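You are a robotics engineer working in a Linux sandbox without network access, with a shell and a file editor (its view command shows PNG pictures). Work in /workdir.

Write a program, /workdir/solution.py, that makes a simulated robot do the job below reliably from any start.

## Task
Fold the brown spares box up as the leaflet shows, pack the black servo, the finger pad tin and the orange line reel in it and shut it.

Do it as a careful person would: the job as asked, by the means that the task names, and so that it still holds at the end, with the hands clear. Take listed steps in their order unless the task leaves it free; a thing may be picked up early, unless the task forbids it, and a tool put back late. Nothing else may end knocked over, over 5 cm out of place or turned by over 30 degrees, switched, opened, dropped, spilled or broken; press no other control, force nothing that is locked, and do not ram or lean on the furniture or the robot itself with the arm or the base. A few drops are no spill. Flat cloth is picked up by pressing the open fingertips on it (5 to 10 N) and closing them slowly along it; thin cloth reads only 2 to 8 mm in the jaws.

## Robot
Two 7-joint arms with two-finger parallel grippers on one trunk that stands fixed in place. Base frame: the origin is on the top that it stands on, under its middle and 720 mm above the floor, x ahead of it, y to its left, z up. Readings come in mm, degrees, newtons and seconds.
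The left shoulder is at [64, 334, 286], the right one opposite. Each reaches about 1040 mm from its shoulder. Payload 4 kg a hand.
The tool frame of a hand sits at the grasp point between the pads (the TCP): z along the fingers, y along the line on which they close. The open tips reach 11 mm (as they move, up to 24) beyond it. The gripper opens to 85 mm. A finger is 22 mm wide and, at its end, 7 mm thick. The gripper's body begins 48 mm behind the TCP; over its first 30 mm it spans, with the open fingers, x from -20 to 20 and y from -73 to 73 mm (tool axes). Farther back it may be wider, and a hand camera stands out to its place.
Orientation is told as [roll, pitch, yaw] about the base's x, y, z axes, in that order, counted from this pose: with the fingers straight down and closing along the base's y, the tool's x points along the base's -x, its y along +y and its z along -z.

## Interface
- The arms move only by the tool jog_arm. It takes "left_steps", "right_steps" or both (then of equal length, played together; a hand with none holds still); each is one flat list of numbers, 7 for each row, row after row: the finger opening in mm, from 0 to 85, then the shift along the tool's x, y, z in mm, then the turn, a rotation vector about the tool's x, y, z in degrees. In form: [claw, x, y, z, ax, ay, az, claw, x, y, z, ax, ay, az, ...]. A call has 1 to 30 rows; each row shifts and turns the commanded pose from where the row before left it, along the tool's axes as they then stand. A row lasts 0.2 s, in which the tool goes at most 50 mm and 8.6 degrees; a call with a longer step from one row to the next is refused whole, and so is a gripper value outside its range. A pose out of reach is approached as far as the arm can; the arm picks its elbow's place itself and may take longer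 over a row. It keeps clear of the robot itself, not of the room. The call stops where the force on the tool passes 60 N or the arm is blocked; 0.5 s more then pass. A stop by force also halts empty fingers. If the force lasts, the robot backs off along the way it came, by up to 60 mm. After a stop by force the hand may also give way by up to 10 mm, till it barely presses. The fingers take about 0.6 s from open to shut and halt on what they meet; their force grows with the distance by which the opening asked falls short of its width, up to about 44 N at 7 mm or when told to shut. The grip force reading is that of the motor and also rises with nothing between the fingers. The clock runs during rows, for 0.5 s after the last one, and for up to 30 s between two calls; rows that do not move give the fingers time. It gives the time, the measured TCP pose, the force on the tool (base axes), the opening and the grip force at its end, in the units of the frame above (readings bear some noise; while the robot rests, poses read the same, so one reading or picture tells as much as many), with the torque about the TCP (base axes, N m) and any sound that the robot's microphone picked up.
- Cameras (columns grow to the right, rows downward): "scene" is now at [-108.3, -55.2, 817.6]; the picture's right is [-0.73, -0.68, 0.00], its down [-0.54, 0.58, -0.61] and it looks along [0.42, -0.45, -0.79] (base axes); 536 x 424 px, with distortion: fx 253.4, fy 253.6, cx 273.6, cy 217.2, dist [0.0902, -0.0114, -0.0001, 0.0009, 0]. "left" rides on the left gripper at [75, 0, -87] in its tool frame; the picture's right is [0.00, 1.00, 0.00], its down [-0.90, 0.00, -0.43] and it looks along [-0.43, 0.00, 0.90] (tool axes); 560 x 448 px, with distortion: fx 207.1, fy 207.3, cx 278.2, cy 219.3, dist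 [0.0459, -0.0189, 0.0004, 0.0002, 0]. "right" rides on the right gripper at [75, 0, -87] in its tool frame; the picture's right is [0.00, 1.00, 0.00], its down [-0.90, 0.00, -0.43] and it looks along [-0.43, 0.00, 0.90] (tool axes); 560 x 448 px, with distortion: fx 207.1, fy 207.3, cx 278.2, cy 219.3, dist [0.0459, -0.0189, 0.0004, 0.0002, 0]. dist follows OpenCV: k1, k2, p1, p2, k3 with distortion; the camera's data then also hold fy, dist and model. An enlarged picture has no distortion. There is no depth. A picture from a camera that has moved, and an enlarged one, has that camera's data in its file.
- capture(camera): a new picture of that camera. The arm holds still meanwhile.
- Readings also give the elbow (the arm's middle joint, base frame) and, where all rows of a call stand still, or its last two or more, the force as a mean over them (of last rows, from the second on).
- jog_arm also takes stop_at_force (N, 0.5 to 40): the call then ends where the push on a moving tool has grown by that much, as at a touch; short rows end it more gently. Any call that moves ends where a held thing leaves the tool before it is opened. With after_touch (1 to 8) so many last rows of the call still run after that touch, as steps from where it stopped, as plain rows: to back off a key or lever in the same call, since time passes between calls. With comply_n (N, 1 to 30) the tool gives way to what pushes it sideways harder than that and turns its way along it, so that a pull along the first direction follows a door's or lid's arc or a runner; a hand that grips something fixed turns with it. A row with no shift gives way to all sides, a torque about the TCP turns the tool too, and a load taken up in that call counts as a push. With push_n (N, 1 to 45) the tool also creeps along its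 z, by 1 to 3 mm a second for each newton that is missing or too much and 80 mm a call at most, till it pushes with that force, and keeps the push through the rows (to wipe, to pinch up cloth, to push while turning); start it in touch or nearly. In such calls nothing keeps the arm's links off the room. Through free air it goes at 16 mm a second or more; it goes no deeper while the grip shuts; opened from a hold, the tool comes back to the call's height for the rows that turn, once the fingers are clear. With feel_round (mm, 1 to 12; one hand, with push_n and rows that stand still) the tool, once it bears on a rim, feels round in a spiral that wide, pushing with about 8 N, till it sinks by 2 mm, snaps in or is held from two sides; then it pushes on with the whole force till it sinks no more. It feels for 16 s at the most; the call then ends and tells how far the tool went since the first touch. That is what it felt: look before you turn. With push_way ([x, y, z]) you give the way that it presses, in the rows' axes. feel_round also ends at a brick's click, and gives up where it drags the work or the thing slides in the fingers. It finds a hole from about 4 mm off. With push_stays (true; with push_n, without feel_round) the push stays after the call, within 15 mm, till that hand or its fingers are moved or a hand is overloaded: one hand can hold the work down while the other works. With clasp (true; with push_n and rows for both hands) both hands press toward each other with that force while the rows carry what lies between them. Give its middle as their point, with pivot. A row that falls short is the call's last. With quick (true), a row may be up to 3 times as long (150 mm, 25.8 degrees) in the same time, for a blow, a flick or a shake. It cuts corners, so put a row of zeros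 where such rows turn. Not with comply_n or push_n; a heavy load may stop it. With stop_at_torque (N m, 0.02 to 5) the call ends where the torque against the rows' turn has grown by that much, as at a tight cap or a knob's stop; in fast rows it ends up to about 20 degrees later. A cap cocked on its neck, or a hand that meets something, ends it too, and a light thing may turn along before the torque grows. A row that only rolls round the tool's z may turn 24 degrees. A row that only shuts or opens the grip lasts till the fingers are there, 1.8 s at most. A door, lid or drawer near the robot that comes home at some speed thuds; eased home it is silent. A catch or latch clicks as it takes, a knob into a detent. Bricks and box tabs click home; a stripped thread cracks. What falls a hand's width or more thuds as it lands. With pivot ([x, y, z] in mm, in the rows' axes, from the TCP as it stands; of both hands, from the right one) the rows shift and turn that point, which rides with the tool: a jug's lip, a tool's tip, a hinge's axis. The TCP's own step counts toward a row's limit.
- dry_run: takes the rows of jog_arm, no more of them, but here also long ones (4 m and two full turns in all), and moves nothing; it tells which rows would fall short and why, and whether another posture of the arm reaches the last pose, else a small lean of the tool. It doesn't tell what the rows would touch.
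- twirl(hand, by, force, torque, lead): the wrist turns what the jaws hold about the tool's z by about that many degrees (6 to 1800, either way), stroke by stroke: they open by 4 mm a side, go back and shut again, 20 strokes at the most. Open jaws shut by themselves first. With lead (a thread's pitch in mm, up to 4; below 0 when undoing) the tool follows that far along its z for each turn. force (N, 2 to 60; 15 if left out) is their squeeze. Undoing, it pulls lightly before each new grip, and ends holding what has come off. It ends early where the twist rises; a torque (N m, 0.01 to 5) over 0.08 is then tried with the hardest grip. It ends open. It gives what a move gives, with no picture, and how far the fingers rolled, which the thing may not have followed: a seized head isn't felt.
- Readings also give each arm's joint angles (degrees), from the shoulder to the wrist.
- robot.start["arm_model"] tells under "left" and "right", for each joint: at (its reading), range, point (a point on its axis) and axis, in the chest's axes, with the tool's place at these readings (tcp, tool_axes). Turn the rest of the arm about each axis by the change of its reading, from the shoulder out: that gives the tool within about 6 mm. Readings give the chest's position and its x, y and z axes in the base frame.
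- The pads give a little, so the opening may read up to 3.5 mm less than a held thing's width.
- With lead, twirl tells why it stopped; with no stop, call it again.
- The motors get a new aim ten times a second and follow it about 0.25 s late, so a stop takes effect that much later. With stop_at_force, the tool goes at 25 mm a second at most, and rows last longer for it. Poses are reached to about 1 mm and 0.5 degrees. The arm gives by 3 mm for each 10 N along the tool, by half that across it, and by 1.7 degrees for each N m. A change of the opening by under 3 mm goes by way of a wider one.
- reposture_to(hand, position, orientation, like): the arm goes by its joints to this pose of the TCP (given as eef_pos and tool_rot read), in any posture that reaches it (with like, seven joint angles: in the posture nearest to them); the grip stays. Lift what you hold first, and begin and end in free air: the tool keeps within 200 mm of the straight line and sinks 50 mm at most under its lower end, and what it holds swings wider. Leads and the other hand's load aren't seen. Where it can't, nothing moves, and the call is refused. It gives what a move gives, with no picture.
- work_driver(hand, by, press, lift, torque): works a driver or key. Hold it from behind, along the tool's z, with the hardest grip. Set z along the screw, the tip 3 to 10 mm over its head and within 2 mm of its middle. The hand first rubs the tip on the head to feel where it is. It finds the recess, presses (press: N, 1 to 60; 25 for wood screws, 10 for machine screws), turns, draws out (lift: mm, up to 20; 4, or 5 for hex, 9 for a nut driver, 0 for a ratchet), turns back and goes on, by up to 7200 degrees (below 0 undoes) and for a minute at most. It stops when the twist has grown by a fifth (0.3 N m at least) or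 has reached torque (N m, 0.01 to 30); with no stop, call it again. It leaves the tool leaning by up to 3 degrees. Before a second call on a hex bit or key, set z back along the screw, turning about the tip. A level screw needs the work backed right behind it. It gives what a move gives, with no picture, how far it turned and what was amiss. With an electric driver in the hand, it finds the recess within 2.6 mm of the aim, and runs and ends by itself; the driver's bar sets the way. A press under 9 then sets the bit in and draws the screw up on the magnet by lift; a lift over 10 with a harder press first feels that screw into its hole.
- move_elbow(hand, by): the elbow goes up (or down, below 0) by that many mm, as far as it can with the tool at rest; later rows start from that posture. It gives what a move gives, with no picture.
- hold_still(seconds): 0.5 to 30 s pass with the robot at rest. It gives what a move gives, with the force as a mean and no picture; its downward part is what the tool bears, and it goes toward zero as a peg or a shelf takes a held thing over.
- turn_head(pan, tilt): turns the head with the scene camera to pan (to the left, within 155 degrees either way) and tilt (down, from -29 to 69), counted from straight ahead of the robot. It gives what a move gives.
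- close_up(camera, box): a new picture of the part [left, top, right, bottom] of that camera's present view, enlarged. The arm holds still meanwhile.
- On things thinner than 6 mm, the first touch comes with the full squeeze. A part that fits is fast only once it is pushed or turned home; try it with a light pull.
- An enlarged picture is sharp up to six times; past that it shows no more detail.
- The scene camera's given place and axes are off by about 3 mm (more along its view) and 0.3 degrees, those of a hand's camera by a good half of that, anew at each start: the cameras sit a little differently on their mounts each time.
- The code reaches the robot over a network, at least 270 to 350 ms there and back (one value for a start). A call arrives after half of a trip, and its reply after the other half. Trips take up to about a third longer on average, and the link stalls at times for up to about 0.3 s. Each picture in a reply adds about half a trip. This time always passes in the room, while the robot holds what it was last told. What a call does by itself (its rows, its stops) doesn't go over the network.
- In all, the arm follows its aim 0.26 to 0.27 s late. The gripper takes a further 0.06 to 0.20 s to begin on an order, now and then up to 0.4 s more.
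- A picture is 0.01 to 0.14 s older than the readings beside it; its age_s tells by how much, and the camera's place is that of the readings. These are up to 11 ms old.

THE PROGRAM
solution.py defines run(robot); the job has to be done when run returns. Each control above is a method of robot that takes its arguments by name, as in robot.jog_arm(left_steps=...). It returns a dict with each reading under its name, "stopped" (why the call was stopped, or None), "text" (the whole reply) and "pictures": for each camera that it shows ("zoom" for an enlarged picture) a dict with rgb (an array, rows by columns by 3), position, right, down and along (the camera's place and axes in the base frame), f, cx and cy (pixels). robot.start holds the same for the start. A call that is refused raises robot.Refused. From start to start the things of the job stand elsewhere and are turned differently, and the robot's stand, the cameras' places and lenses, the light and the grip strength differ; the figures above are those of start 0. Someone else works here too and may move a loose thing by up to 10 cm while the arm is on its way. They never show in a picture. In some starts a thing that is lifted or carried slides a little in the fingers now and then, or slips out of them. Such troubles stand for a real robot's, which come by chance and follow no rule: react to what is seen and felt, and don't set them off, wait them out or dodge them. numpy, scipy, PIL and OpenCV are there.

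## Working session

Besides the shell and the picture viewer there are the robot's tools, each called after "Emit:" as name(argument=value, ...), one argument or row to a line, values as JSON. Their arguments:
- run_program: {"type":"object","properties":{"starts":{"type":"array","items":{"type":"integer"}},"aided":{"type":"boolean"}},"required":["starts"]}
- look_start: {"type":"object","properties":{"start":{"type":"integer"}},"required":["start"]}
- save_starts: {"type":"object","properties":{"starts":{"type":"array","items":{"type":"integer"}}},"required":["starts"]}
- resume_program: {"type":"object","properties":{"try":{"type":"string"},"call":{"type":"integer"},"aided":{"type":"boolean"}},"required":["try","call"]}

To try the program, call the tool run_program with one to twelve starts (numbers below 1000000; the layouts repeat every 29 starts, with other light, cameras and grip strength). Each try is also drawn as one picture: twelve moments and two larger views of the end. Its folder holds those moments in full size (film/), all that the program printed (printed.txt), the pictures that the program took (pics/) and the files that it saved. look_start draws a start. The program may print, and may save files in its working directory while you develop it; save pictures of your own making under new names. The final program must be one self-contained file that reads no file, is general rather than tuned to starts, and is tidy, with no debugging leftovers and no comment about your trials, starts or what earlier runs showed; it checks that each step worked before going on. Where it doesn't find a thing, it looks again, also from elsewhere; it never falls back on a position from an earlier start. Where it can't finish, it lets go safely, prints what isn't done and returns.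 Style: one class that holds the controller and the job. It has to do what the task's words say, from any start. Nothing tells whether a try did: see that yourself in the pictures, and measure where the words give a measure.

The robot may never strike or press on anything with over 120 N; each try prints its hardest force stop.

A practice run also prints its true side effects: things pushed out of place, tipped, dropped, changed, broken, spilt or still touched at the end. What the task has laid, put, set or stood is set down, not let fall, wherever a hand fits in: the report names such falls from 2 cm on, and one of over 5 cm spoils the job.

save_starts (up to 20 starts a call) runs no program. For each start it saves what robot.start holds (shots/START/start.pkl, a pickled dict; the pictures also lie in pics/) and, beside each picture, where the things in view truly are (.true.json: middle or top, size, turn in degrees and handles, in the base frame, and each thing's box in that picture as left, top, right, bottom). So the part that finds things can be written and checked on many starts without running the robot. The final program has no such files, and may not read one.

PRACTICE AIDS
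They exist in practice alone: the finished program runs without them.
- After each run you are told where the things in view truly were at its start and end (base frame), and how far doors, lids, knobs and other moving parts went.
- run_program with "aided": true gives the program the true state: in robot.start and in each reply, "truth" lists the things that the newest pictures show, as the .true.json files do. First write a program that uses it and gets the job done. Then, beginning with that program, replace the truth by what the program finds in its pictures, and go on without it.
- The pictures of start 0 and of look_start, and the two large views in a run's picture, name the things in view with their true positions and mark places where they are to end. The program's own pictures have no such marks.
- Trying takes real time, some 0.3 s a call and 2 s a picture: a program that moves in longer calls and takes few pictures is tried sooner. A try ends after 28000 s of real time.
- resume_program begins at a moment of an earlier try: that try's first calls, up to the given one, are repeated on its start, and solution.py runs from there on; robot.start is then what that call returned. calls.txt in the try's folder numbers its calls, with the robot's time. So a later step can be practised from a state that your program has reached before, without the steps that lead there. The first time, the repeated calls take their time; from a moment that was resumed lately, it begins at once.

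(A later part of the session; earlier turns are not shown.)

```bash
cd /workdir; cat src/a_head.py src/b_init.py src/c_plan.py
```

```text
"""Folds the spares box, packs the servo, the tin and the reel in it and shuts it.

Lengths are in mm, angles in degrees, forces in N. The box frame has its origin in the
middle of the box floor, x to the right, y toward the lid and z up.
"""
import itertools
from collections import namedtuple

import cv2
import numpy as np
from scipy.spatial.transform import Rotation

X, Y, Z = np.eye(3)
DOWN = np.diag([-1.0, 1.0, -1.0])
HANDS = ("left", "right")
OTHER = {"left": "right", "right": "left"}

# Arm and hand. Balls are x, y, z, radius in the tool frame; the first four are the fingers.
UPPER_ARM, FOREARM, WRIST_TO_TCP = 421.0, 314.0, 309.5
TIP = np.array([11.0, 6.3, 24.2])
HAND_BALLS = np.array([
    (0, 3, 12, 13), (0, -3, 12, 13), (0, 3, -8, 15), (0, -3, -8, 15),
    (0, 20, -28, 20), (0, -20, -28, 20), (0, 42, -58, 24), (0, -42, -58, 24),
    (0, 0, -62, 26), (0, 0, -105, 43), (77, 0, -95, 24), (-40, 0, -95, 25), (0, 0, -155, 45),
    (50, 0, -152, 31), (0, 0, -205, 46), (0, 0, -258, 47), (0, 0, -310, 50)], float)
BALL_SPREAD = np.array([.5, -.5, .5, -.5, .45, -.45, .12, -.12] + [0] * 9)

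# The leaflet stands as an A: half its length, half its foot, how far its ridge is set back, and its height.
LEAFLET = (210.0, 96.5, 45.0, 265.0)

# The things to pack: name -> (width in the jaws, radius that it takes up, height).
SERVO, REEL, TIN = "black servo", "orange line reel", "finger pad tin"
ITEMS = {SERVO: (39.0, 32.0, 20.0), TIN: (49.0, 24.5, 19.0), REEL: (50.0, 25.0, 19.0)}
ITEM_COLOURS = {SERVO: ("purple", .12), REEL: ("orange", .12), TIN: ("white", .3)}
SERVO_BLOCKS = ((20, -18.5, 18.5), (27, 8, 10.5))

# Newtons for each mm that a hand gives way, downward and sideways.
STIFF_DOWN, STIFF_SIDE = 2.4, 1.65

# The blank: panel -> (parent, a point of its crease, direction away from the parent, outline).
CARD = 3.0
PANELS = {
    "floor": (None, (0, 0), (0, 1), [(-91.5, -96.5), (91.5, -96.5), (91.5, 96.5), (-91.5, 96.5)]),
    "front wall": ("floor", (0, -96.5), (0, -1), [(-93, -96.5), (-93, -145.7), (93, -145.7), (93, -96.5)]),
    "wall top": ("front wall", (0, -145.7), (0, -1), [(-91, -145.7), (-88.5, -152.3), (88.5, -152.3), (91, -145.7)]),
    "inner wall": ("wall top", (0, -152.3), (0, -1), [(-88.5, -152.3), (-86, -199.2), (86, -199.2), (88.5, -152.3)]),
    "back wall": ("floor", (0, 96.5), (0, 1), [(-91.5, 96.5), (91.5, 96.5), (91.5, 145.9), (-91.5, 145.9)]),
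    "lid": ("back wall", (0, 145.9), (0, 1), [(-88, 145.9), (88, 145.9), (88, 329), (-88, 329)]),
    "lid flap": ("lid", (0, 329), (0, 1), [(-83, 329), (83, 329), (72, 371), (-72, 371)]),
}
for _name, _s in (("right", 1), ("left", -1)):
    for _panel, _parent, _point, _out, _outline in (
            ("side", "floor", (91.5, 0), (1, 0), [(91.5, -93.3), (140.7, -93.3), (140.7, 93.3), (91.5, 93.3)]),
            ("front ear", _name + " side", (116.5, -93.3), (0, -1),
             [(94.5, -93.3), (94.5, -153), (128, -153), (138.5, -133), (138.5, -93.3)]),
            ("back ear", _name + " side", (116.5, 93.3), (0, 1),
             [(94.5, 93.3), (138.5, 93.3), (138.5, 130), (128, 149.5), (94.5, 149.5)]),
            ("lid wing", "lid", (87.5, 250), (1, 0),
             [(87.5, 152), (103, 156), (117, 167), (126, 182), (129, 197), (129, 307), (87.5, 323)])):
        PANELS[f"{_name} {_panel}"] = (_parent, (_s * _point[0], _point[1]), (_s * _out[0], _out[1]),
                                       [(_s * x, y) for x, y in _outline][::_s])

# Each panel as points along its edges, on both faces.
PANEL_POINTS = {
    name: np.array([(*point, z) for a, b in zip(outline, outline[1:] + outline[:1]) for z in (0, CARD)
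                    for point in np.linspace(a, b, int(np.hypot(*np.subtract(a, b)) / 50) + 1, endpoint=False)])
    for name, (_, _, _, outline) in PANELS.items()}

# The folds in the leaflet's order; within a stage the order is free.
STAGES = (("right side", "left side"), ("right front ear", "left front ear", "right back ear", "left back ear"),
          ("front wall",), ("right lid wing", "left lid wing", "lid flap"), ("back wall",), ("lid",))
TRAY = ("right side", "left side", "right front ear", "left front ear", "front wall", "wall top", "inner wall")

# How far a flap is bent over and for how many rows it is held there, and the least angle at which a panel counts as folded.
OVERBEND = {"side": (161, 0), "wing": (176, 7), "flap": (110, 0)}
LEAST_ANGLE = {"side": 68, "ear": 45, "front wall": 75, "wing": 72, "flap": 35, "back wall": 11, "lid": 80}

# Where the things go in the box frame: clear of the wings, of the flap and of the finger that holds the floor.
PACKED = {SERVO: (0, 50, CARD), TIN: (-34, -6, CARD), REEL: (34, -6, CARD)}

# The fingertips' way behind the lid: y, z, and how far above them the lid's end lies on the fingers.
BEHIND_LID = np.array([
    (350, 180, 0), (348, 38, 0), (321, 38, 24), (296, 94, 24), (258, 140, 24), (209, 175, 24),
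    (154, 192, 24), (93, 190, 0), (50, 175, 0), (24, 146, 0), (22, 110, 0), (44, 78, 0), (68, 63, 0)], float)

# Where a hand is told to be, how wide, and the longest shift in a row on the way there.
Aim = namedtuple("Aim", "p R width step", defaults=(0.0, 45.0))


def vec(*parts):
    return np.array(parts, float)


def unit(v):
    return v / np.maximum(np.linalg.norm(v, axis=-1, keepdims=True), 1e-9)


def turn(axis, angle):
    """Rotation matrices about an axis; axis and angle may be stacks."""
    return Rotation.from_rotvec(unit(np.asarray(axis, float)) * np.radians(angle)[..., None]).as_matrix()


def dot(a, b):
    return (a * b).sum(-1)


def apply(R, v):
    return (R @ v[..., None])[..., 0]


def wrap(angle):
    return (angle + 180) % 360 - 180


def heading_of(axes):
    return np.degrees(np.arctan2(axes[1, 0], axes[0, 0]))


class Setback(Exception):
    """A step did not work out this time."""


class BoxJob:
    """Controls both arms and does the job."""

    def __init__(self, robot):
        self.robot = robot
        self.reply = start = robot.start
        self.chest, self.arm_model = np.array(start["chest position"]), start["arm_model"]
        self.shoulder = {hand: self.chest + vec(*self.arm_model[hand]["point"][0][:2], 0) for hand in HANDS}
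        self.head = head = np.array(start["pictures"]["scene"]["position"])
        self.posts = [(s * (1, 1, 0), s, 52) for s in self.shoulder.values()]
        self.posts += [(vec(0, 0, 0), vec(0, 0, 90), 50), (vec(-10, 0, 110), vec(35, 0, 110), 40),
                       (vec(0, 0, 110), head * .7, 25), (head * .7, head, 45)]
        self.radii = np.r_[HAND_BALLS[:, 3], [47] * 3, [52] * 4]
        self.table = self.leaflet = self.place = None
        self.shaped = None, None
        self.angles, self.items, self.steps, self.scores, self.done = {}, {}, {}, {}, []
        self.carrying = self.pinching = None
        self.clicks = 0
        self.aim = {hand: Aim(*self.pose(hand), min(start[hand + "_gripper_width"], 85.0)) for hand in HANDS}
    # ------------------------------------------------------------------ room and clearance

    def arm_shape(self, hand, p, R, width=0.0):
        """Balls that fill the arm at these tool poses, and how far it is inside its joint ranges."""
        shoulder, tool = self.shoulder[hand], R[..., 2]
        wrist = p - WRIST_TO_TCP * tool
        span = wrist - shoulder
        length = np.linalg.norm(span, axis=-1)
        ahead = unit(span * (1, 1, 0))
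        bend = np.clip((UPPER_ARM ** 2 + length ** 2 - FOREARM ** 2) / (2 * UPPER_ARM * length), -1, 1)
        tilt = np.pi / 2 - np.arcsin(span[..., 2] / length) - np.arccos(bend)
        elbow = shoulder + UPPER_ARM * (np.sin(tilt)[..., None] * ahead + np.cos(tilt)[..., None] * Z)
        fore = unit(wrist - elbow)
        hinge = unit(np.cross(fore, tool))
        swing = np.degrees(np.arccos(np.clip(dot(hinge, np.cross(Z, ahead)), -1, 1)))
        pitch = np.degrees(np.arccos(np.clip(dot(fore, tool), -1, 1)))
        roll = np.degrees(np.arccos(np.clip(-dot(hinge, R[..., 1]), -1, 1)))
        ease = np.minimum.reduce([length - 258, 712 - length, 2 * (112 - pitch), 2 * (pitch - 6), 95 - swing,
                                  165 - roll, 3 * (np.degrees(tilt) + 2)])
        share = vec(.25, .5, .75, 1)[:, None]
        balls = np.concatenate([self.hand_balls(p, R, width),
                                wrist[..., None, :] + share * (elbow - wrist)[..., None, :],
                                elbow[..., None, :] + share[:3] * (shoulder - elbow)[..., None, :]], -2)
        return balls, ease

    def leaflet_gap(self, points):
        """Distance of points from the A-shaped leaflet."""
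        half, foot, lean, top = LEAFLET
        local = (points - self.leaflet[0]) @ self.leaflet[1]
        y, z = np.abs(local[..., 1] - lean), local[..., 2]
        foot = np.where(local[..., 1] < lean, foot + lean, foot - lean)
        slope = np.hypot(foot, top)
        across = (y * top + (z - top) * foot) / slope
        beyond = np.maximum(((z - top) * top - y * foot) / slope, 0)
        side = np.where(beyond > 0, np.hypot(across, beyond), across)
        end = np.abs(local[..., 0]) - half
        return np.where((side > 0) & (end > 0), np.hypot(side, end), np.maximum(side, end))

    def trunk_gap(self, points):
        """Distance of points from the camera mast and the feet of both arms."""
        gaps = []
        for a, b, radius in self.posts:
            t = np.clip(dot(points - a, b - a) / dot(b - a, b - a), 0, 1)
            gaps.append(np.linalg.norm(points - a - t[..., None] * (b - a), axis=-1) - radius)
        return np.minimum.reduce(gaps)

    def table_gaps(self, points):
        """Distances of points inside the table's edges; the last edge is the open one at the robot."""
        return self.table[:, 2] - points[..., :2] @ self.table[:, :2].T

    def room_gap(self, hand, balls):
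        """Least distance of an arm from the leaflet, the walls, the table top and the trunk.

        Fingertips that work at the table's level also have to be inside its open edge.
        """
        n = len(HAND_BALLS)
        gap = self.leaflet_gap(balls) - self.radii - 8
        gap[..., :n + 4] = np.minimum(gap[..., :n + 4], self.trunk_gap(balls[..., :n + 4, :]) - self.radii[:n + 4])
        gap[..., 4:] = np.minimum(gap[..., 4:], balls[..., 4:, 2] - self.radii[4:])
        keep, edges = self.radii + np.clip(balls[..., 2] - 400, 0, 80), self.table_gaps(balls)
        keep = np.minimum(keep[..., None], self.table_gaps(self.shoulder[hand])[:3] - 40)
        gap[..., 0] = np.minimum(gap[..., 0], np.where(balls[..., 0, 2] < 20, edges[..., 0, 3], 99))
        return np.minimum(gap, (edges[..., :3] - keep).min(-1)).min(-1)

    def ball_gap(self, a, b):
        """Least distance between two sets of arm balls."""
        n = a.shape[-2]
        square = dot(a, a)[..., :, None] + dot(b, b)[..., None, :] - 2 * a @ np.swapaxes(b, -1, -2)
        return (np.sqrt(np.maximum(square, 0)) - self.radii[:n, None] - self.radii[:n]).min((-1, -2))

    @staticmethod
    def panel_frames(angles):
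        """For each panel, the turn and shift that take it from the flat blank to its folded place."""
        frames = {"floor": (np.eye(3), np.zeros(3))}
        for name, (parent, point, out, _) in PANELS.items():
            if parent:
                R0, t0 = frames[parent]
                R, pivot = turn(np.cross((*out, 0), Z), angles.get(name, 0.0)), vec(*point, CARD / 2)
                frames[name] = R0 @ R, t0 + R0 @ (pivot - R @ pivot)
        return frames

    def card_gap(self, balls, angles, skip=()):
        """Least distance of arm balls, given in the box frame, from the panels that stand up."""
        gap = np.full(balls.shape[:-2], 999.0)
        for name, (R, t) in self.panel_frames(angles).items():
            if name not in skip and np.abs(R - np.eye(3)).max() > .05:
                outline = np.array(PANELS[name][3])
                low, high = vec(*outline.min(0), 0), vec(*outline.max(0), CARD)
                local = (balls - t) @ R
                away = np.linalg.norm(local - np.clip(local, low, high), axis=-1)
                gap = np.minimum(gap, (away - self.radii[:balls.shape[-2]]).min(-1))
        return gap

    @staticmethod
    def hand_balls(p, R, width=0.0):
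        local = HAND_BALLS[:, :3] + np.multiply.outer(width, np.outer(BALL_SPREAD, Y))
        return p[..., None, :] + local @ np.swapaxes(R, -1, -2)

    # ------------------------------------------------------------------ ways to hold and to push

    @staticmethod
    def tool_turn(heading, lean):
        """Tool axes with the camera toward heading and the wrist leant along the vector lean, by its length."""
        lean = np.asarray(lean, float)
        tilt = np.radians(np.stack([-lean[..., 1], lean[..., 0], 0 * lean[..., 0]], -1))
        return Rotation.from_rotvec(tilt).as_matrix() @ turn(Z, np.asarray(heading) + 180.0) @ DOWN

    def tool_turns(self, heading, x, y):
        """The same for arrays of headings and of leans toward x and y."""
        heading, x, y = np.broadcast_arrays(heading, x, y)
        return self.tool_turn(heading.ravel(), np.c_[x.ravel(), y.ravel()]).reshape(*heading.shape, 3, 3)

    @staticmethod
    def keyed(keys, **more):
        """Ways of one hand with the poses that are checked for clearance, picked from its paths."""
        return dict(more, p=np.stack([p[:, k] for (p, _), k in keys], 1), R=np.stack([R[:, k] for (_, R), k in keys], 1))

    @staticmethod
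    def tip_offset(R, out=None):
        """From the spot that the shut fingertips touch to the TCP: on a floor, or on an edge that faces out."""
        corners = R @ (TIP * [(1, 1, 1), (1, -1, 1), (-1, 1, 1), (-1, -1, 1)]).T
        offset = -R[..., 2] * TIP[2]
        offset[..., 2] = -corners[..., 2, :].min(-1)
        if out is not None:
            offset = offset - out * (dot(offset, out) + (out @ corners).min(-1))[..., None]
        return offset

    def holds(self, spots, angles, count=260, most=30):
        """A fixed random choice of ways to press on these spots of the card."""
        rng = np.random.default_rng(1)
        n = count * 4
        spot = np.array(spots, float)[rng.integers(len(spots), size=n)]
        way, size = rng.uniform(0, 2 * np.pi, n), most * np.sqrt(rng.uniform(0, 1, n))
        R = self.tool_turn(rng.integers(8, size=n) * 45.0, size[:, None] * np.stack([np.cos(way), np.sin(way)], 1))
        p = spot + self.tip_offset(R)
        free = np.flatnonzero(self.card_gap(self.hand_balls(p, R), angles) > 5)[:count]
        return dict(spot=spot[free], p=p[free, None], R=R[free, None], cost=(size[free] / 12) ** 2)

    def pair_up(self, push, hold, angles, skip, line=None):
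        """A step: its pushes, its holds, and how well each push goes with each hold."""
        if push["R"].ndim == 3:
            push["R"] = np.repeat(push["R"][:, None], push["p"].shape[1], 1)
        pushing = self.hand_balls(push["p"], push["R"], push.get("width", 0))
        holding = self.hand_balls(hold["p"], hold["R"])
        gap = np.array([self.ball_gap(balls, holding).min(1) for balls in pushing])
        gap = np.minimum(gap, 10 + 3 * self.card_gap(pushing, angles, skip).min(1)[:, None])
        cost = push["cost"][:, None] + hold["cost"]
        if line is not None:
            off = np.abs(dot(push["spot"][:, None] - hold["spot"], line))
            gap, cost = np.where(off <= 25, gap, -99), cost + (off / 15) ** 2
        return dict(push=push, hold=hold, gap=gap, cost=cost)

    def flap_step(self, name, angles):
        """Ways to lift a long flap by its edge and to fold it right over."""
        parent, point, out, outline = PANELS[name]
        point, out = vec(*point, 0), vec(*out, 0)
        along = np.cross(Z, out)
        depth = (np.array(outline) @ out[:2]).max() - point @ out
        stations = np.linspace(-1, 1, 5) * (36 if "wing" in name else 60 if "side" in name else 45)
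        station, flip, lean = np.array(list(itertools.product(stations, (0, 180), (-24, -12, 0, 12, 24)))).T
        R = self.tool_turn(np.degrees(np.arctan2(out[1], out[0])) + flip, lean[:, None] * along[:2] + out[:2])
        spot = point + station[:, None] * along
        keys = np.array([(depth + 12) * out + Z, (depth + 12) * out + 60 * Z, -(depth - 9) * out + 8 * Z, -(depth - 12) * out + 75 * Z])
        push = dict(spot=spot, R=R, p=(spot + self.tip_offset(R, out))[:, None] + keys,
                    depth=depth + 0 * lean, cost=(lean / 12) ** 2 + (station / 60) ** 2)
        spots = [point + s * along - d * out + CARD * Z for s in stations for d in (120, 140, 155, 164)]
        return self.pair_up(push, self.holds(spots, angles), angles, [name], along)

    def ear_step(self, name, angles):
        """Ways to sweep an ear round its crease.

        The flat of the fingers turns with the ear and leans back, so that the tips push it low down;
        pushed higher, it would tip the side in and dig into the card under it.
        """
        side, end = np.sign(PANELS[name][1])
        flip, (back, aside) = np.repeat((0, 180), 9), np.array(2 * [
            (4, 0), (6, -8), (6, 8), (13, 0), (11, -16), (11, 16), (22, -10), (22, 10), (16, 25)]).T
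        behind, beside = unit(vec(side, .58 * end)), unit(vec(-.58 * side, end))
        ear = np.linspace(-58, 160, 15)
        headings = flip[:, None] + side * end * np.clip(ear, 5, 55)
        leans = np.repeat(np.outer(back, behind) + np.outer(aside, beside), len(ear), 0)
        R = self.tool_turn(headings.ravel(), leans).reshape(*headings.shape, 3, 3)
        ear = np.radians(ear)[:, None]
        along = np.cos(ear) * end * Y - np.sin(ear) * side * X
        ahead = -np.cos(ear) * side * X - np.sin(ear) * end * Y
        rise = 42 * R[..., 2] / R[..., 2, 2, None] * (1, 1, 0)
        flat, edge = np.abs(dot(R[..., 0], ahead)), np.abs(dot(R[..., 1], ahead))
        lead = TIP[0] * flat + np.maximum(TIP[1] * edge, 19 * edge + dot(rise, ahead)) + CARD / 2
        radius = 42 - dot(rise, along) * np.clip(ear[:, 0] - 1, 0, 1)
        path = vec(side * 91.5, end * 93.3, 5.5) + radius[..., None] * along - lead[..., None] * ahead + self.tip_offset(R)
        keys = [0, 0, 7, 14, 8]
        push = dict(R=R[:, keys], p=path[:, keys] + np.outer((62, 0, 0, 0, 62), Z), path=path, turns=R,
                    cost=(back / 14) ** 2 + (aside / 10) ** 2)
        spots = [(x, y, CARD) for x in (-45, 0, 45) for y in (-70, -35, 0, 35, 70)]
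        return self.pair_up(push, self.holds(spots, angles), angles, [name, PANELS[name][0]])

    def front_step(self, angles):
        """Ways to lift the front strip, roll it over the ears and push it home from inside."""
        station, flip, lean = np.array(list(itertools.product((-15, 0, 15), (-90, 90), (-21, -14, -7, 0, 7, 14, 21)))).T
        leans = np.repeat(lean, 5)[:, None] * X[:2] + np.outer(np.tile((-1, -1, -1, -1, 4), len(lean)), Y[:2])
        R = self.tool_turn(np.repeat(flip, 5), leans).reshape(-1, 5, 3, 3)
        spot = station[:, None] * X
        keys = vec((0, -222, 1), (0, -222, 60), (0, -52, 56), (0, -52, 20), (0, -76, 8))
        push = dict(spot=spot, R=R, p=spot[:, None] + self.tip_offset(R) + keys, cost=(lean / 9) ** 2)
        spots = [(x, y, CARD) for x in (-30, -15, 0, 15, 30) for y in (60, 75, 86)]
        return self.pair_up(push, self.holds(spots, angles), angles, ["front wall", "wall top", "inner wall"], X)

    def back_step(self, angles):
        """Ways to pinch a wing and to raise the lid by it, which creases the back wall."""
        side, flip, back = np.array(list(itertools.product((-1, 1), (90, -90), (-8, 4, 16)))).T
        side, flip, back, late = [np.repeat(a, 3) for a in (side, flip, back)] + [np.tile((-16, -4, 8), len(side))]
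        wall = np.array([0, 13, 26, 39, 52, 64, 76, 56, 36])
        R = self.tool_turns(flip[:, None], 0, back[:, None] + (late - back)[:, None] * wall / 76)
        wall = np.radians(wall)[:, None]
        pads = (96.5 + 180 * np.cos(wall) - 28 * np.sin(wall)) * Y + (1.5 + 180 * np.sin(wall) + 28 * np.cos(wall)) * Z
        path = pads + 87.5 * side[:, None, None] * X - 11 * R[..., 2], R
        push = self.keyed([(path, k) for k in (0, 0, 3, 6)], path=path[0], turns=R, width=36.0,
                          cost=((back - late - 18) / 12) ** 2 + ((back - 6) / 12) ** 2)
        push["p"][:, 0] += 60 * Z
        hold = self.holds([(x, -60, CARD) for x in (-40, 0, 40)], angles, 120, 24)
        return self.pair_up(push, hold, angles, ["right lid wing", "left lid wing"])

    def lid_step(self, angles):
        """Ways to push the back wall home from behind and to fold the lid over,
        while the other hand backs the front wall and then guides the flap in."""
        heading, back, aside = np.array([
            (heading, back, aside) for heading in (62, 90, 118, -90) for back in ((10, 18, 26) if heading > 0 else (24,))
            for aside in (-20, -10, 0, 10, 20)]).T
        R = self.tool_turns(heading[:, None], aside[:, None], back[:, None] + np.zeros(len(BEHIND_LID)))
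        marks = BEHIND_LID[:, :2] @ (Y, Z) - np.outer(np.tan(np.radians(back)), BEHIND_LID[:, 2])[..., None] * Y
        behind = marks + self.tip_offset(R, Y), R
        R = self.tool_turns(heading[:, None], aside[:, None], vec(24, 14, 4))
        clamp = vec(0, 93, 53) - TIP[2] * R[..., 2] + TIP[1] * np.abs(R[..., 2:, 1]) * Z, R
        keys = [(behind, k) for k in (0, 1, 7, 9, 10)] + [(clamp, 0), (clamp, 2)]
        push = self.keyed(keys, cost=(aside / 11) ** 2 + ((back - 18) / 14) ** 2 + 4 * (np.abs(heading) != 90))
        (push["behind"], push["behind turns"]), (push["clamp"], push["clamp turns"]) = behind, clamp
        heading, aside = np.array(list(itertools.product((-90, 90), (-24, -12, 0, 12, 24)))).T
        R = self.tool_turns(heading[:, None], aside[:, None], np.outer(-22 - 14 * (heading > 0), (1, 0)))
        front = vec((0, -98, 32), (0, -83, 55.5)) + self.tip_offset(R, -Y), R
        hold = self.keyed([(front, k) for k in (0, 0, 0, 0, 0, 1, 1)], cost=(aside / 14) ** 2 + (heading > 0) * 5)
        return self.pair_up(push, hold, {**angles, "back wall": 0}, ["lid flap", "right lid wing", "left lid wing"])

    def rate_step(self, step, place, enough=-99.0):
        """The best way to do a step with the box at this place: score, pushing hand, push and hold."""
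        origin, axes = place
        push, hold = step["push"], step["hold"]
        best = (-99.0, None, None, None)
        for hand in HANDS:
            pushing, ease = self.arm_shape(hand, origin + push["p"] @ axes.T, axes @ push["R"], push.get("width", 0))
            can_push = ease.min(1)
            i = np.flatnonzero(can_push > enough)
            can_push = np.minimum(can_push[i], self.room_gap(hand, pushing[i]).min(1)) if len(i) else i
            if not len(i) or can_push.max() <= enough:
                continue
            holding, ease = self.arm_shape(OTHER[hand], origin + hold["p"] @ axes.T, axes @ hold["R"])
            j = np.flatnonzero(ease.min(1) > enough)
            if not len(j):
                continue
            can_hold = np.minimum(ease[j], self.room_gap(OTHER[hand], holding[j])).min(1)
            gap = np.minimum(np.minimum(can_push[:, None], can_hold), step["gap"][np.ix_(i, j)])
            cost = step["cost"][np.ix_(i, j)]
            score = np.minimum(gap, 35) - cost
            a, b = np.unravel_index(np.argsort(-score, axis=None)[:24], score.shape)
            apart = self.ball_gap(pushing[i[a]], holding[j[b]]).min(1) - 10
            score = np.minimum(np.minimum(gap[a, b], apart), 35) - cost[a, b]
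            k = np.argmax(score)
            if score[k] > best[0]:
                best = (score[k], hand, i[a[k]], j[b[k]])
        return best
```

```bash
cd /workdir; cat src/e_move.py src/f_carry.py
```

```text
    # ------------------------------------------------------------------ moving

    def call(self, name, **arguments):
        reply = getattr(self.robot, name)(**arguments)
        self.reply = reply if "left_eef_pos" in reply else self.reply
        self.clicks += str(reply.get("heard")).count("click")
        return reply

    def pose(self, hand):
        turned = Rotation.from_euler("xyz", self.reply[hand + "_tool_rot"], degrees=True).as_matrix()
        return vec(*self.reply[hand + "_eef_pos"]), turned @ DOWN

    def force(self, hand):
        return vec(*self.reply[hand + "_wrist_force"])

    def settle(self, *hands):
        """After a move that was cut short, takes the measured poses as the aims."""
        for hand in hands:
            self.aim[hand] = Aim(*self.pose(hand), self.aim[hand].width)

    def chain(self, hand, angles):
        """The TCP, the tool's axes, the joints' places and the Jacobian at these joint angles."""
        model = self.arm_model[hand]
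        R, shift, points, axes = np.eye(3), self.chest, [], []
        for angle, at, point, axis in zip(angles, model["at"], np.array(model["point"]), np.array(model["axis"])):
            points.append(R @ point + shift)
            axes.append(R @ unit(axis))
            R = R @ turn(axis, angle - at)
            shift = points[-1] - R @ point
        p = R @ model["tcp"] + shift
        return p, R @ np.transpose(model["tool_axes"]), np.array(points), np.r_[np.cross(axes, p - points).T, np.transpose(axes)]

    def give(self, hand):
        """The matrix that tells how far a hand yields, where it now is, to a force on it."""
        _, R, _, J = self.chain(hand, self.reply[hand + "_joint angles"])
        return 1e-6 * J[:3] @ J[:3].T + .16 * np.eye(3) + .12 * np.outer(R[:, 2], R[:, 2])

    def shifted(self, hand, shift, step=45):
        aim = self.aim[hand]
        return aim._replace(p=aim.p + shift, step=step)

    def rows(self, hand, way):
        """The rows that lead a hand through these aims, each with the aim that it reaches."""
        p, R = self.aim[hand][:2]
        rows = []
        for aim in way:
            twist = Rotation.from_matrix(R.T @ aim.R).as_rotvec()
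            n = int(np.ceil(max(1, np.linalg.norm(aim.p - p) / aim.step, np.degrees(np.linalg.norm(twist)) / 8.4)))
            shift, part = (aim.p - p) / n, Rotation.from_rotvec(twist / n).as_matrix()
            for _ in range(n):
                row = [aim.width, *(shift @ R), *np.degrees(twist / n)]
                p, R = p + shift, R @ part
                rows.append((row, Aim(p, R, aim.width)))
        return rows

    def move(self, ways, **options):
        """Leads the hands through their lists of aims, together; tells whether they got through."""
        rows = {hand: self.rows(hand, way) for hand, way in ways.items()}
        count = max(map(len, rows.values()))
        for part in rows.values():
            last = part[-1][1]
            part += [([last.width] + [0] * 6, last)] * (count - len(part))
        for first in range(0, count, 30):
            parts = {hand: part[first:first + 30] for hand, part in rows.items()}
            self.call("jog_arm", **options,
                      **{hand + "_steps": [float(x) for row, _ in part for x in row] for hand, part in parts.items()})
            self.aim.update({hand: part[-1][1] for hand, part in parts.items()})
            if self.reply["stopped"] or any(self.lag(hand) > 8 + np.linalg.norm(self.force(hand)) for hand in rows):
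                self.settle(*(HANDS if self.reply["stopped"] else rows))
                return False
        return True

    def must_move(self, ways):
        if not self.move(ways):
            raise Setback(f"a move ended early ({self.reply['stopped'] or 'out of reach'})")

    def lag(self, hand):
        return np.linalg.norm(self.pose(hand)[0] - self.aim[hand].p)

    def polar(self, hand, aim):
        """A pose as bearing, distance and height of the wrist from the shoulder, heading and lean."""
        span = aim.p - WRIST_TO_TCP * aim.R[:, 2] - self.shoulder[hand]
        bearing = np.degrees(np.arctan2(span[1], span[0]))
        local = turn(Z, -bearing) @ aim.R
        lean = -unit(local[:2, 2]) * np.degrees(np.arccos(np.clip(-local[2, 2], -1, 1)))
        rolled = self.tool_turn(0.0, lean).T @ local
        return vec(bearing, np.hypot(*span[:2]), span[2], -np.degrees(np.arctan2(rolled[1, 0], rolled[0, 0])), *lean)

    def from_polar(self, hand, q):
        flat = q.reshape(-1, 6)
        about = turn(Z, flat[:, 0])
        R = about @ self.tool_turn(flat[:, 3], flat[:, 4:])
        p = self.shoulder[hand] + about[..., 0] * flat[:, 1:2] + flat[:, 2:3] * Z + WRIST_TO_TCP * R[..., 2]
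        return p.reshape(*q.shape[:-1], 3), R.reshape(*q.shape[:-1], 3, 3)

    def air_gap(self, hand, p, R, width, *others):
        """Least clearance of an arm in free air, from everything, with the other arm at these aims."""
        balls, ease = self.arm_shape(hand, p, R, width)
        gap = np.minimum.reduce([ease + 10, self.room_gap(hand, balls), balls[..., :4, 2].min(-1) - 40])
        if self.angles:
            gap = np.minimum(gap, self.card_gap((balls[..., :14, :] - self.place[0]) @ self.place[1], self.angles))
        for other in others:
            gap = np.minimum(gap, self.ball_gap(balls, self.arm_shape(OTHER[hand], *other[:3])[0]) - 8)
        return gap

    def arms_apart(self, hand, aim, other):
        return self.ball_gap(self.arm_shape(hand, *aim[:3])[0], self.arm_shape(OTHER[hand], *other[:3])[0])

    def route(self, hand, start, goal, other):
        """Aims that lead a hand through free air to its goal, or None."""
        a, b = self.polar(hand, start), self.polar(hand, goal)
        width = max(start.width, goal.width)
        ends = [self.air_gap(hand, *aim[:2], width, other) for aim in (start, goal)]
        if ends[1] < -12 or self.arms_apart(hand, goal, other) < 2:
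            return None
        t = np.linspace(0, 1, 25)
        rise = 5 * (np.abs(b - a) / (6, 45, 45, 8, 8, 8)).max()
        need = np.minimum.reduce([ends[0] - 3 + rise * t, ends[1] - 3 + rise * (1 - t), 0 * t + 22])
        bumps = np.stack([np.interp(t, (0, .25, .75, 1), weights) for weights in ((0, 1, 0, 0), (0, 0, 1, 0))], 1)
        line, rng = a + t[:, None] * (b - a), np.random.default_rng(2)
        bend, best = np.zeros((1, 2, 6)), None
        for spread in (1, .6, .3, 0):
            q = line + bumps @ bend
            lack = np.maximum(need - self.air_gap(hand, *self.from_polar(hand, q), width, other), 0).max(1)
            cost = lack + (np.abs(np.diff(q, axis=1)) / (6, 45, 45, 8, 8, 8)).max(2).sum(1) / 3
            k = np.argmin(cost)
            best = (lack[k], q[k], bend[k])
            if lack[k] < 1:
                break
            noise = rng.normal(size=(120, 1, 6)) + .6 * rng.normal(size=(120, 2, 6))
            noise[0] = 0
            bend = bend[k] + spread * noise * (14, 60, 60, 25, 10, 10) * rng.uniform(.3, 1, (120, 1, 1))
        if best[0] > 14:
            return None
        q = best[1]
        effort = np.r_[0, np.cumsum(1e-6 + self.efforts(*self.from_polar(hand, q)))]
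        marks = np.linspace(0, effort[-1], int(effort[-1]) + 2)[1:]
        p, R = self.from_polar(hand, np.stack([np.interp(marks, effort, column) for column in q.T], 1))
        return [Aim(*pose, goal.width, 49) for pose in zip(p, R)]

    @staticmethod
    def efforts(p, R):
        """How many rows the stretches between these poses take."""
        angles = np.degrees(Rotation.from_matrix(np.swapaxes(R[:-1], 1, 2) @ R[1:]).magnitude())
        return np.maximum(np.linalg.norm(np.diff(p, axis=0), axis=1) / 44, angles / 7.8)

    def aside(self, hand, *others):
        """A pose out of the way for a hand, on its own side, with the other arm at these aims."""
        q = np.array(list(itertools.product(np.arange(-96, 97, 12), (320, 400, 480), (170, 260, 330),
                                            (-70, 0, 70), [0], [0])), float)
        p, R = self.from_polar(hand, q)
        gap = self.air_gap(hand, p, R, self.aim[hand].width, *others)
        far = (np.abs(q - self.polar(hand, self.aim[hand])) / (6, 45, 45, 8, 8, 8)).max(1)
        apart = np.min([np.linalg.norm((p - other.p)[:, :2], axis=1) for other in others], 0)
        across = np.maximum(250 - p[:, 1] * np.sign(self.shoulder[hand][1]), 0)
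        k = np.argmin(far / 2 + across / 12 - np.minimum(gap, 40) - np.minimum(apart, 350) / 12)
        return Aim(p[k], R[k], self.aim[hand].width)

    def plans(self, goals):
        """Orders of single moves that may bring the hands to their goals, the shortest first."""
        for order in itertools.permutations(goals):
            if len(order) == 2 or self.arms_apart(order[0], goals[order[0]], self.aim[OTHER[order[0]]]) > 70:
                yield [(hand, goals[hand]) for hand in order]
        for order in itertools.permutations(goals):
            hand, other = order[0], OTHER[order[0]]
            yield [(other, self.aside(other, self.aim[hand], goals[hand]))] + [(h, goals[h]) for h in order]
        for order in itertools.permutations(goals):
            hand, other = order[0], OTHER[order[0]]
            away = self.aside(other, goals[hand])
            yield [(hand, self.aside(hand, self.aim[other], away)), (other, away)] + [(h, goals[h]) for h in order]

    def bring(self, goals):
        """Brings one hand or both through free air to these aims; a hand that is in the way goes aside."""
        for plan in self.plans(goals):
            aims, legs = dict(self.aim), []
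            for hand, goal in plan:
                way = self.route(hand, aims[hand], goal, aims[OTHER[hand]])
                if way is None:
                    break
                aims[hand] = goal
                legs.append({hand: way})
            else:
                for leg in legs:
                    self.must_move(leg)
                    self.raise_elbows()
                return
        raise Setback("no free way for the arms")

    def raise_elbows(self):
        """Puts an elbow that has drifted sideways back on top, where the clearances count on it."""
        for hand in HANDS:
            off = self.arm_shape(hand, *self.pose(hand))[0][len(HAND_BALLS) + 3] - self.reply[hand + "_elbow"]
            if np.linalg.norm(off) > 90:
                self.call("move_elbow", hand=hand, by=float(off[2] + 30))

    def loaded(self, hand, aim, force, step=5):
        """The aim at which a hand that stands at this aim's pose bears that force."""
        return aim._replace(p=aim.p - self.give(hand) @ force, step=step)

    def press(self, hand, held, force):
        """The aims that bring a hand down on the card with that force."""
        return [held._replace(p=held.p + 6 * Z, step=30), self.loaded(hand, held, force * Z, 6)]

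    def lift_off(self, *hands):
        """Lifts these hands straight up and clear, one after the other."""
        ways, wait = {}, 0
        for hand in hands:
            p = self.pose(hand)[0]
            ways[hand] = [self.aim[hand]] * wait + [self.aim[hand]._replace(p=vec(*p[:2], z), step=step)
                                                    for z, step in ((p[2] + 10, 14), (max(100, p[2] + 55), 25))]
            wait = len(self.rows(hand, ways[hand]))
        self.must_move(ways)

    def pinch(self, hand, width=0.0):
        """Shuts the fingers on the card where they stand, or opens them that wide."""
        self.pinching = None if width else hand
        self.must_move({hand: [self.aim[hand]._replace(width=width)]})

    # ------------------------------------------------------------------ carrying the things

    def grip_poses(self, name, centres, headings, lean):
        """Tool poses that hold a thing which stands at these places, and their clearances by hand."""
        R = turn(Z, headings + 180.0) @ turn(Y, lean) @ DOWN
        tilt = np.radians(abs(lean))
        p = centres + (5 + 9 * np.cos(tilt) + 11 * np.sin(tilt)) * Z - 12 * R[..., 2]
        width = ITEMS[name][0] + 16
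        balls = self.hand_balls(p, R, width)
        near = self.card_gap((balls - self.place[0]) @ self.place[1], self.angles)
        for other, (centre, _) in self.items.items():
            if other != name:
                away = np.linalg.norm((balls[:, :2] - centre)[..., :2], axis=-1).min(1)
                near = np.minimum(near, away - ITEMS[other][1] - 13)
        gaps = {}
        for hand in HANDS:
            shape, ease = self.arm_shape(hand, p[:, None] + np.outer((0, 75), Z), R[:, None], width)
            gaps[hand] = np.minimum(np.minimum(ease, self.room_gap(hand, shape)).min(1), 2 * near + 8)
        return p, R, gaps

    def plan_carry(self, name, spots, costs):
        """The best hand to take a thing and set it on one of these spots, with both poses and where it ends; or None."""
        centre, yaw = self.items[name]
        headings = yaw + np.arange(0, 360, 180 if name == SERVO else 20)
        spot, heading = np.array(list(itertools.product(range(len(spots)), np.arange(0, 360, 30 if len(spots) > 1 else 10)))).T
        best = (0.0, None)
        for lean in (0.0, 15.0, -15.0, 30.0, -30.0):
            p, R, take = self.grip_poses(name, centre, headings, lean)
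            q, Q, leave = self.grip_poses(name, spots[spot], heading, lean)
            for hand in HANDS:
                there = (np.linalg.norm(p + 75 * Z - self.aim[hand].p, axis=1) < 60) & (self.twists(R, self.aim[hand].R) < 12)
                takes = np.minimum(take[hand], 30) + 12 * there * (take[hand] > 5)
                i = np.argmax(takes)
                swing = np.abs(wrap(heading - headings[i])) / 60
                worths = np.minimum(leave[hand], 30) + takes[i] - costs[spot] - swing - (lean / 8) ** 2 + 100
                j = np.argmax(worths * (leave[hand] > 0))
                if min(take[hand][i], leave[hand][j]) > 0 and worths[j] > best[0]:
                    best = (worths[j], (hand, Aim(p[i], R[i]), Aim(q[j], Q[j]), (spots[spot[j]], yaw + heading[j] - headings[i])))
        return best[1]

    @staticmethod
    def twists(R, other):
        """The angles between tool axes."""
        return np.degrees(np.arccos(np.clip(((R * other).sum((-1, -2)) - 1) / 2, -1, 1)))

    def carry(self, name, spots, costs):
        """Takes a thing and sets it on the best of these spots; tells whether a hand reaches both."""
        hand = None
        for _ in range(5):
            plan = self.plan_carry(name, spots, costs)
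            if plan is None:
                return False
            take, leave, end = plan[1:]
            above = Aim(take.p + 75 * Z, take.R, 80)
            if hand == plan[0] and np.linalg.norm(above.p - self.aim[hand].p) < 30 and self.twists(above.R, self.aim[hand].R) < 25:
                break
            hand = plan[0]
            self.bring({hand: above})
            views = self.look(hand)
            if not self.find_item(name, views):
                del self.items[name]
                self.seek_items(views + self.look("scene"))
                hand = None
        else:
            raise Setback(f"the {name} did not stay where it was seen")
        self.must_move({hand: [above, take._replace(width=80, step=25)]})
        self.carrying = hand, name
        del self.items[name]
        self.must_move({hand: [take._replace(width=ITEMS[name][0] - 11)]})
        self.check_grip()
        self.must_move({hand: [self.shifted(hand, 75 * Z, 25)]})
        self.bring({hand: Aim(leave.p + 75 * Z, leave.R, self.aim[hand].width)})
        self.check_grip()
        self.set_down(leave.p[2])
        self.items[name] = end
        if not self.find_item(name, self.look(hand)):
            del self.items[name]
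            raise Setback(f"the {name} was not seen where it was set down")
        return True

    def grips(self):
        hand, name = self.carrying
        return self.reply[hand + "_gripper_width"] > self.aim[hand].width + 2

    def check_grip(self):
        if not self.grips():
            raise Setback(f"the {self.carrying[1]} is not in the hand")

    def set_down(self, height):
        """Lowers what is carried till it is felt to stand, with the TCP about at that height, and lets go."""
        hand, name = self.carrying
        self.move({hand: [self.shifted(hand, (height + 18 - self.aim[hand].p[2]) * Z, 25)]})
        self.move({hand: [self.shifted(hand, -26 * Z, 2.5)]}, stop_at_force=4)
        self.note("set down", hand)
        self.move({hand: [self.aim[hand]._replace(width=ITEMS[name][0] + 16)]})
        self.carrying = None
        self.lift_off(hand)

    def room_for(self, points, paths):
        """How far points on the table are from where the flat blank goes on these slide paths."""
        origin, axes = self.from_slide(np.concatenate(paths))
        local = np.einsum("kij,nki->nkj", axes, points[:, None] - origin)[..., :2]
        return np.linalg.norm(local - np.clip(local, (-141, -200), (141, 371)), axis=-1).min(1)

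    def park(self, name, paths):
        """Sets a thing on a free spot of the table, off these slide paths."""
        spots = self.table_grid(0.0, 30.0).reshape(-1, 3)
        spots = spots[(self.table_gaps(spots).min(-1) > 55) & (self.leaflet_gap(spots) > 80) & (self.trunk_gap(spots) > 70)]
        for other, (centre, _) in self.items.items():
            spots = spots[np.linalg.norm(spots - centre, axis=1) > (105 if other != name else 0)]
        room = self.room_for(spots, paths)
        far = np.linalg.norm(spots - paths[-1][-1] * (1, 1, 0), axis=1) + np.linalg.norm(spots - self.items[name][0], axis=1) / 2
        costs = np.maximum(110 - room, 0) / 3 + far / 40
        order = [k for k in np.argsort(costs) if room[k] > 78][:240:3]
        if not order or not self.carry(name, spots[order], costs[order]):
            raise Setback(f"no free spot was found for the {name}")

    def clear_way(self, paths, later):
        """Takes the loose things off these slide paths and, where it can, off the later ones too."""
        for name in ITEMS:
            if not self.is_packed(name) and self.room_for(self.items[name][0][None], paths)[0] < 64:
                for count in range(len(later), -1, -1):
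                    try:
                        self.park(name, paths + later[:count])
                        break
                    except Setback:
                        if self.carrying or name not in self.items or not count:
                            raise

    def is_packed(self, name):
        return "front wall" in self.done and np.abs((self.items[name][0] - self.place[0]) @ self.place[1]).max() < 66

    def pack(self):
        """Sets the things in the box; one that no hand can bring there at once is first set down nearer."""
        for name in ITEMS:
            for _ in range(3):
                spot = self.place[0] + self.place[1] @ PACKED[name]
                if not self.is_packed(name) and not self.carry(name, spot[None], np.zeros(1)):
                    self.park(name, [self.as_slide(self.place)[None]])
            if not self.is_packed(name):
                raise Setback(f"the {name} is not in the box")
```

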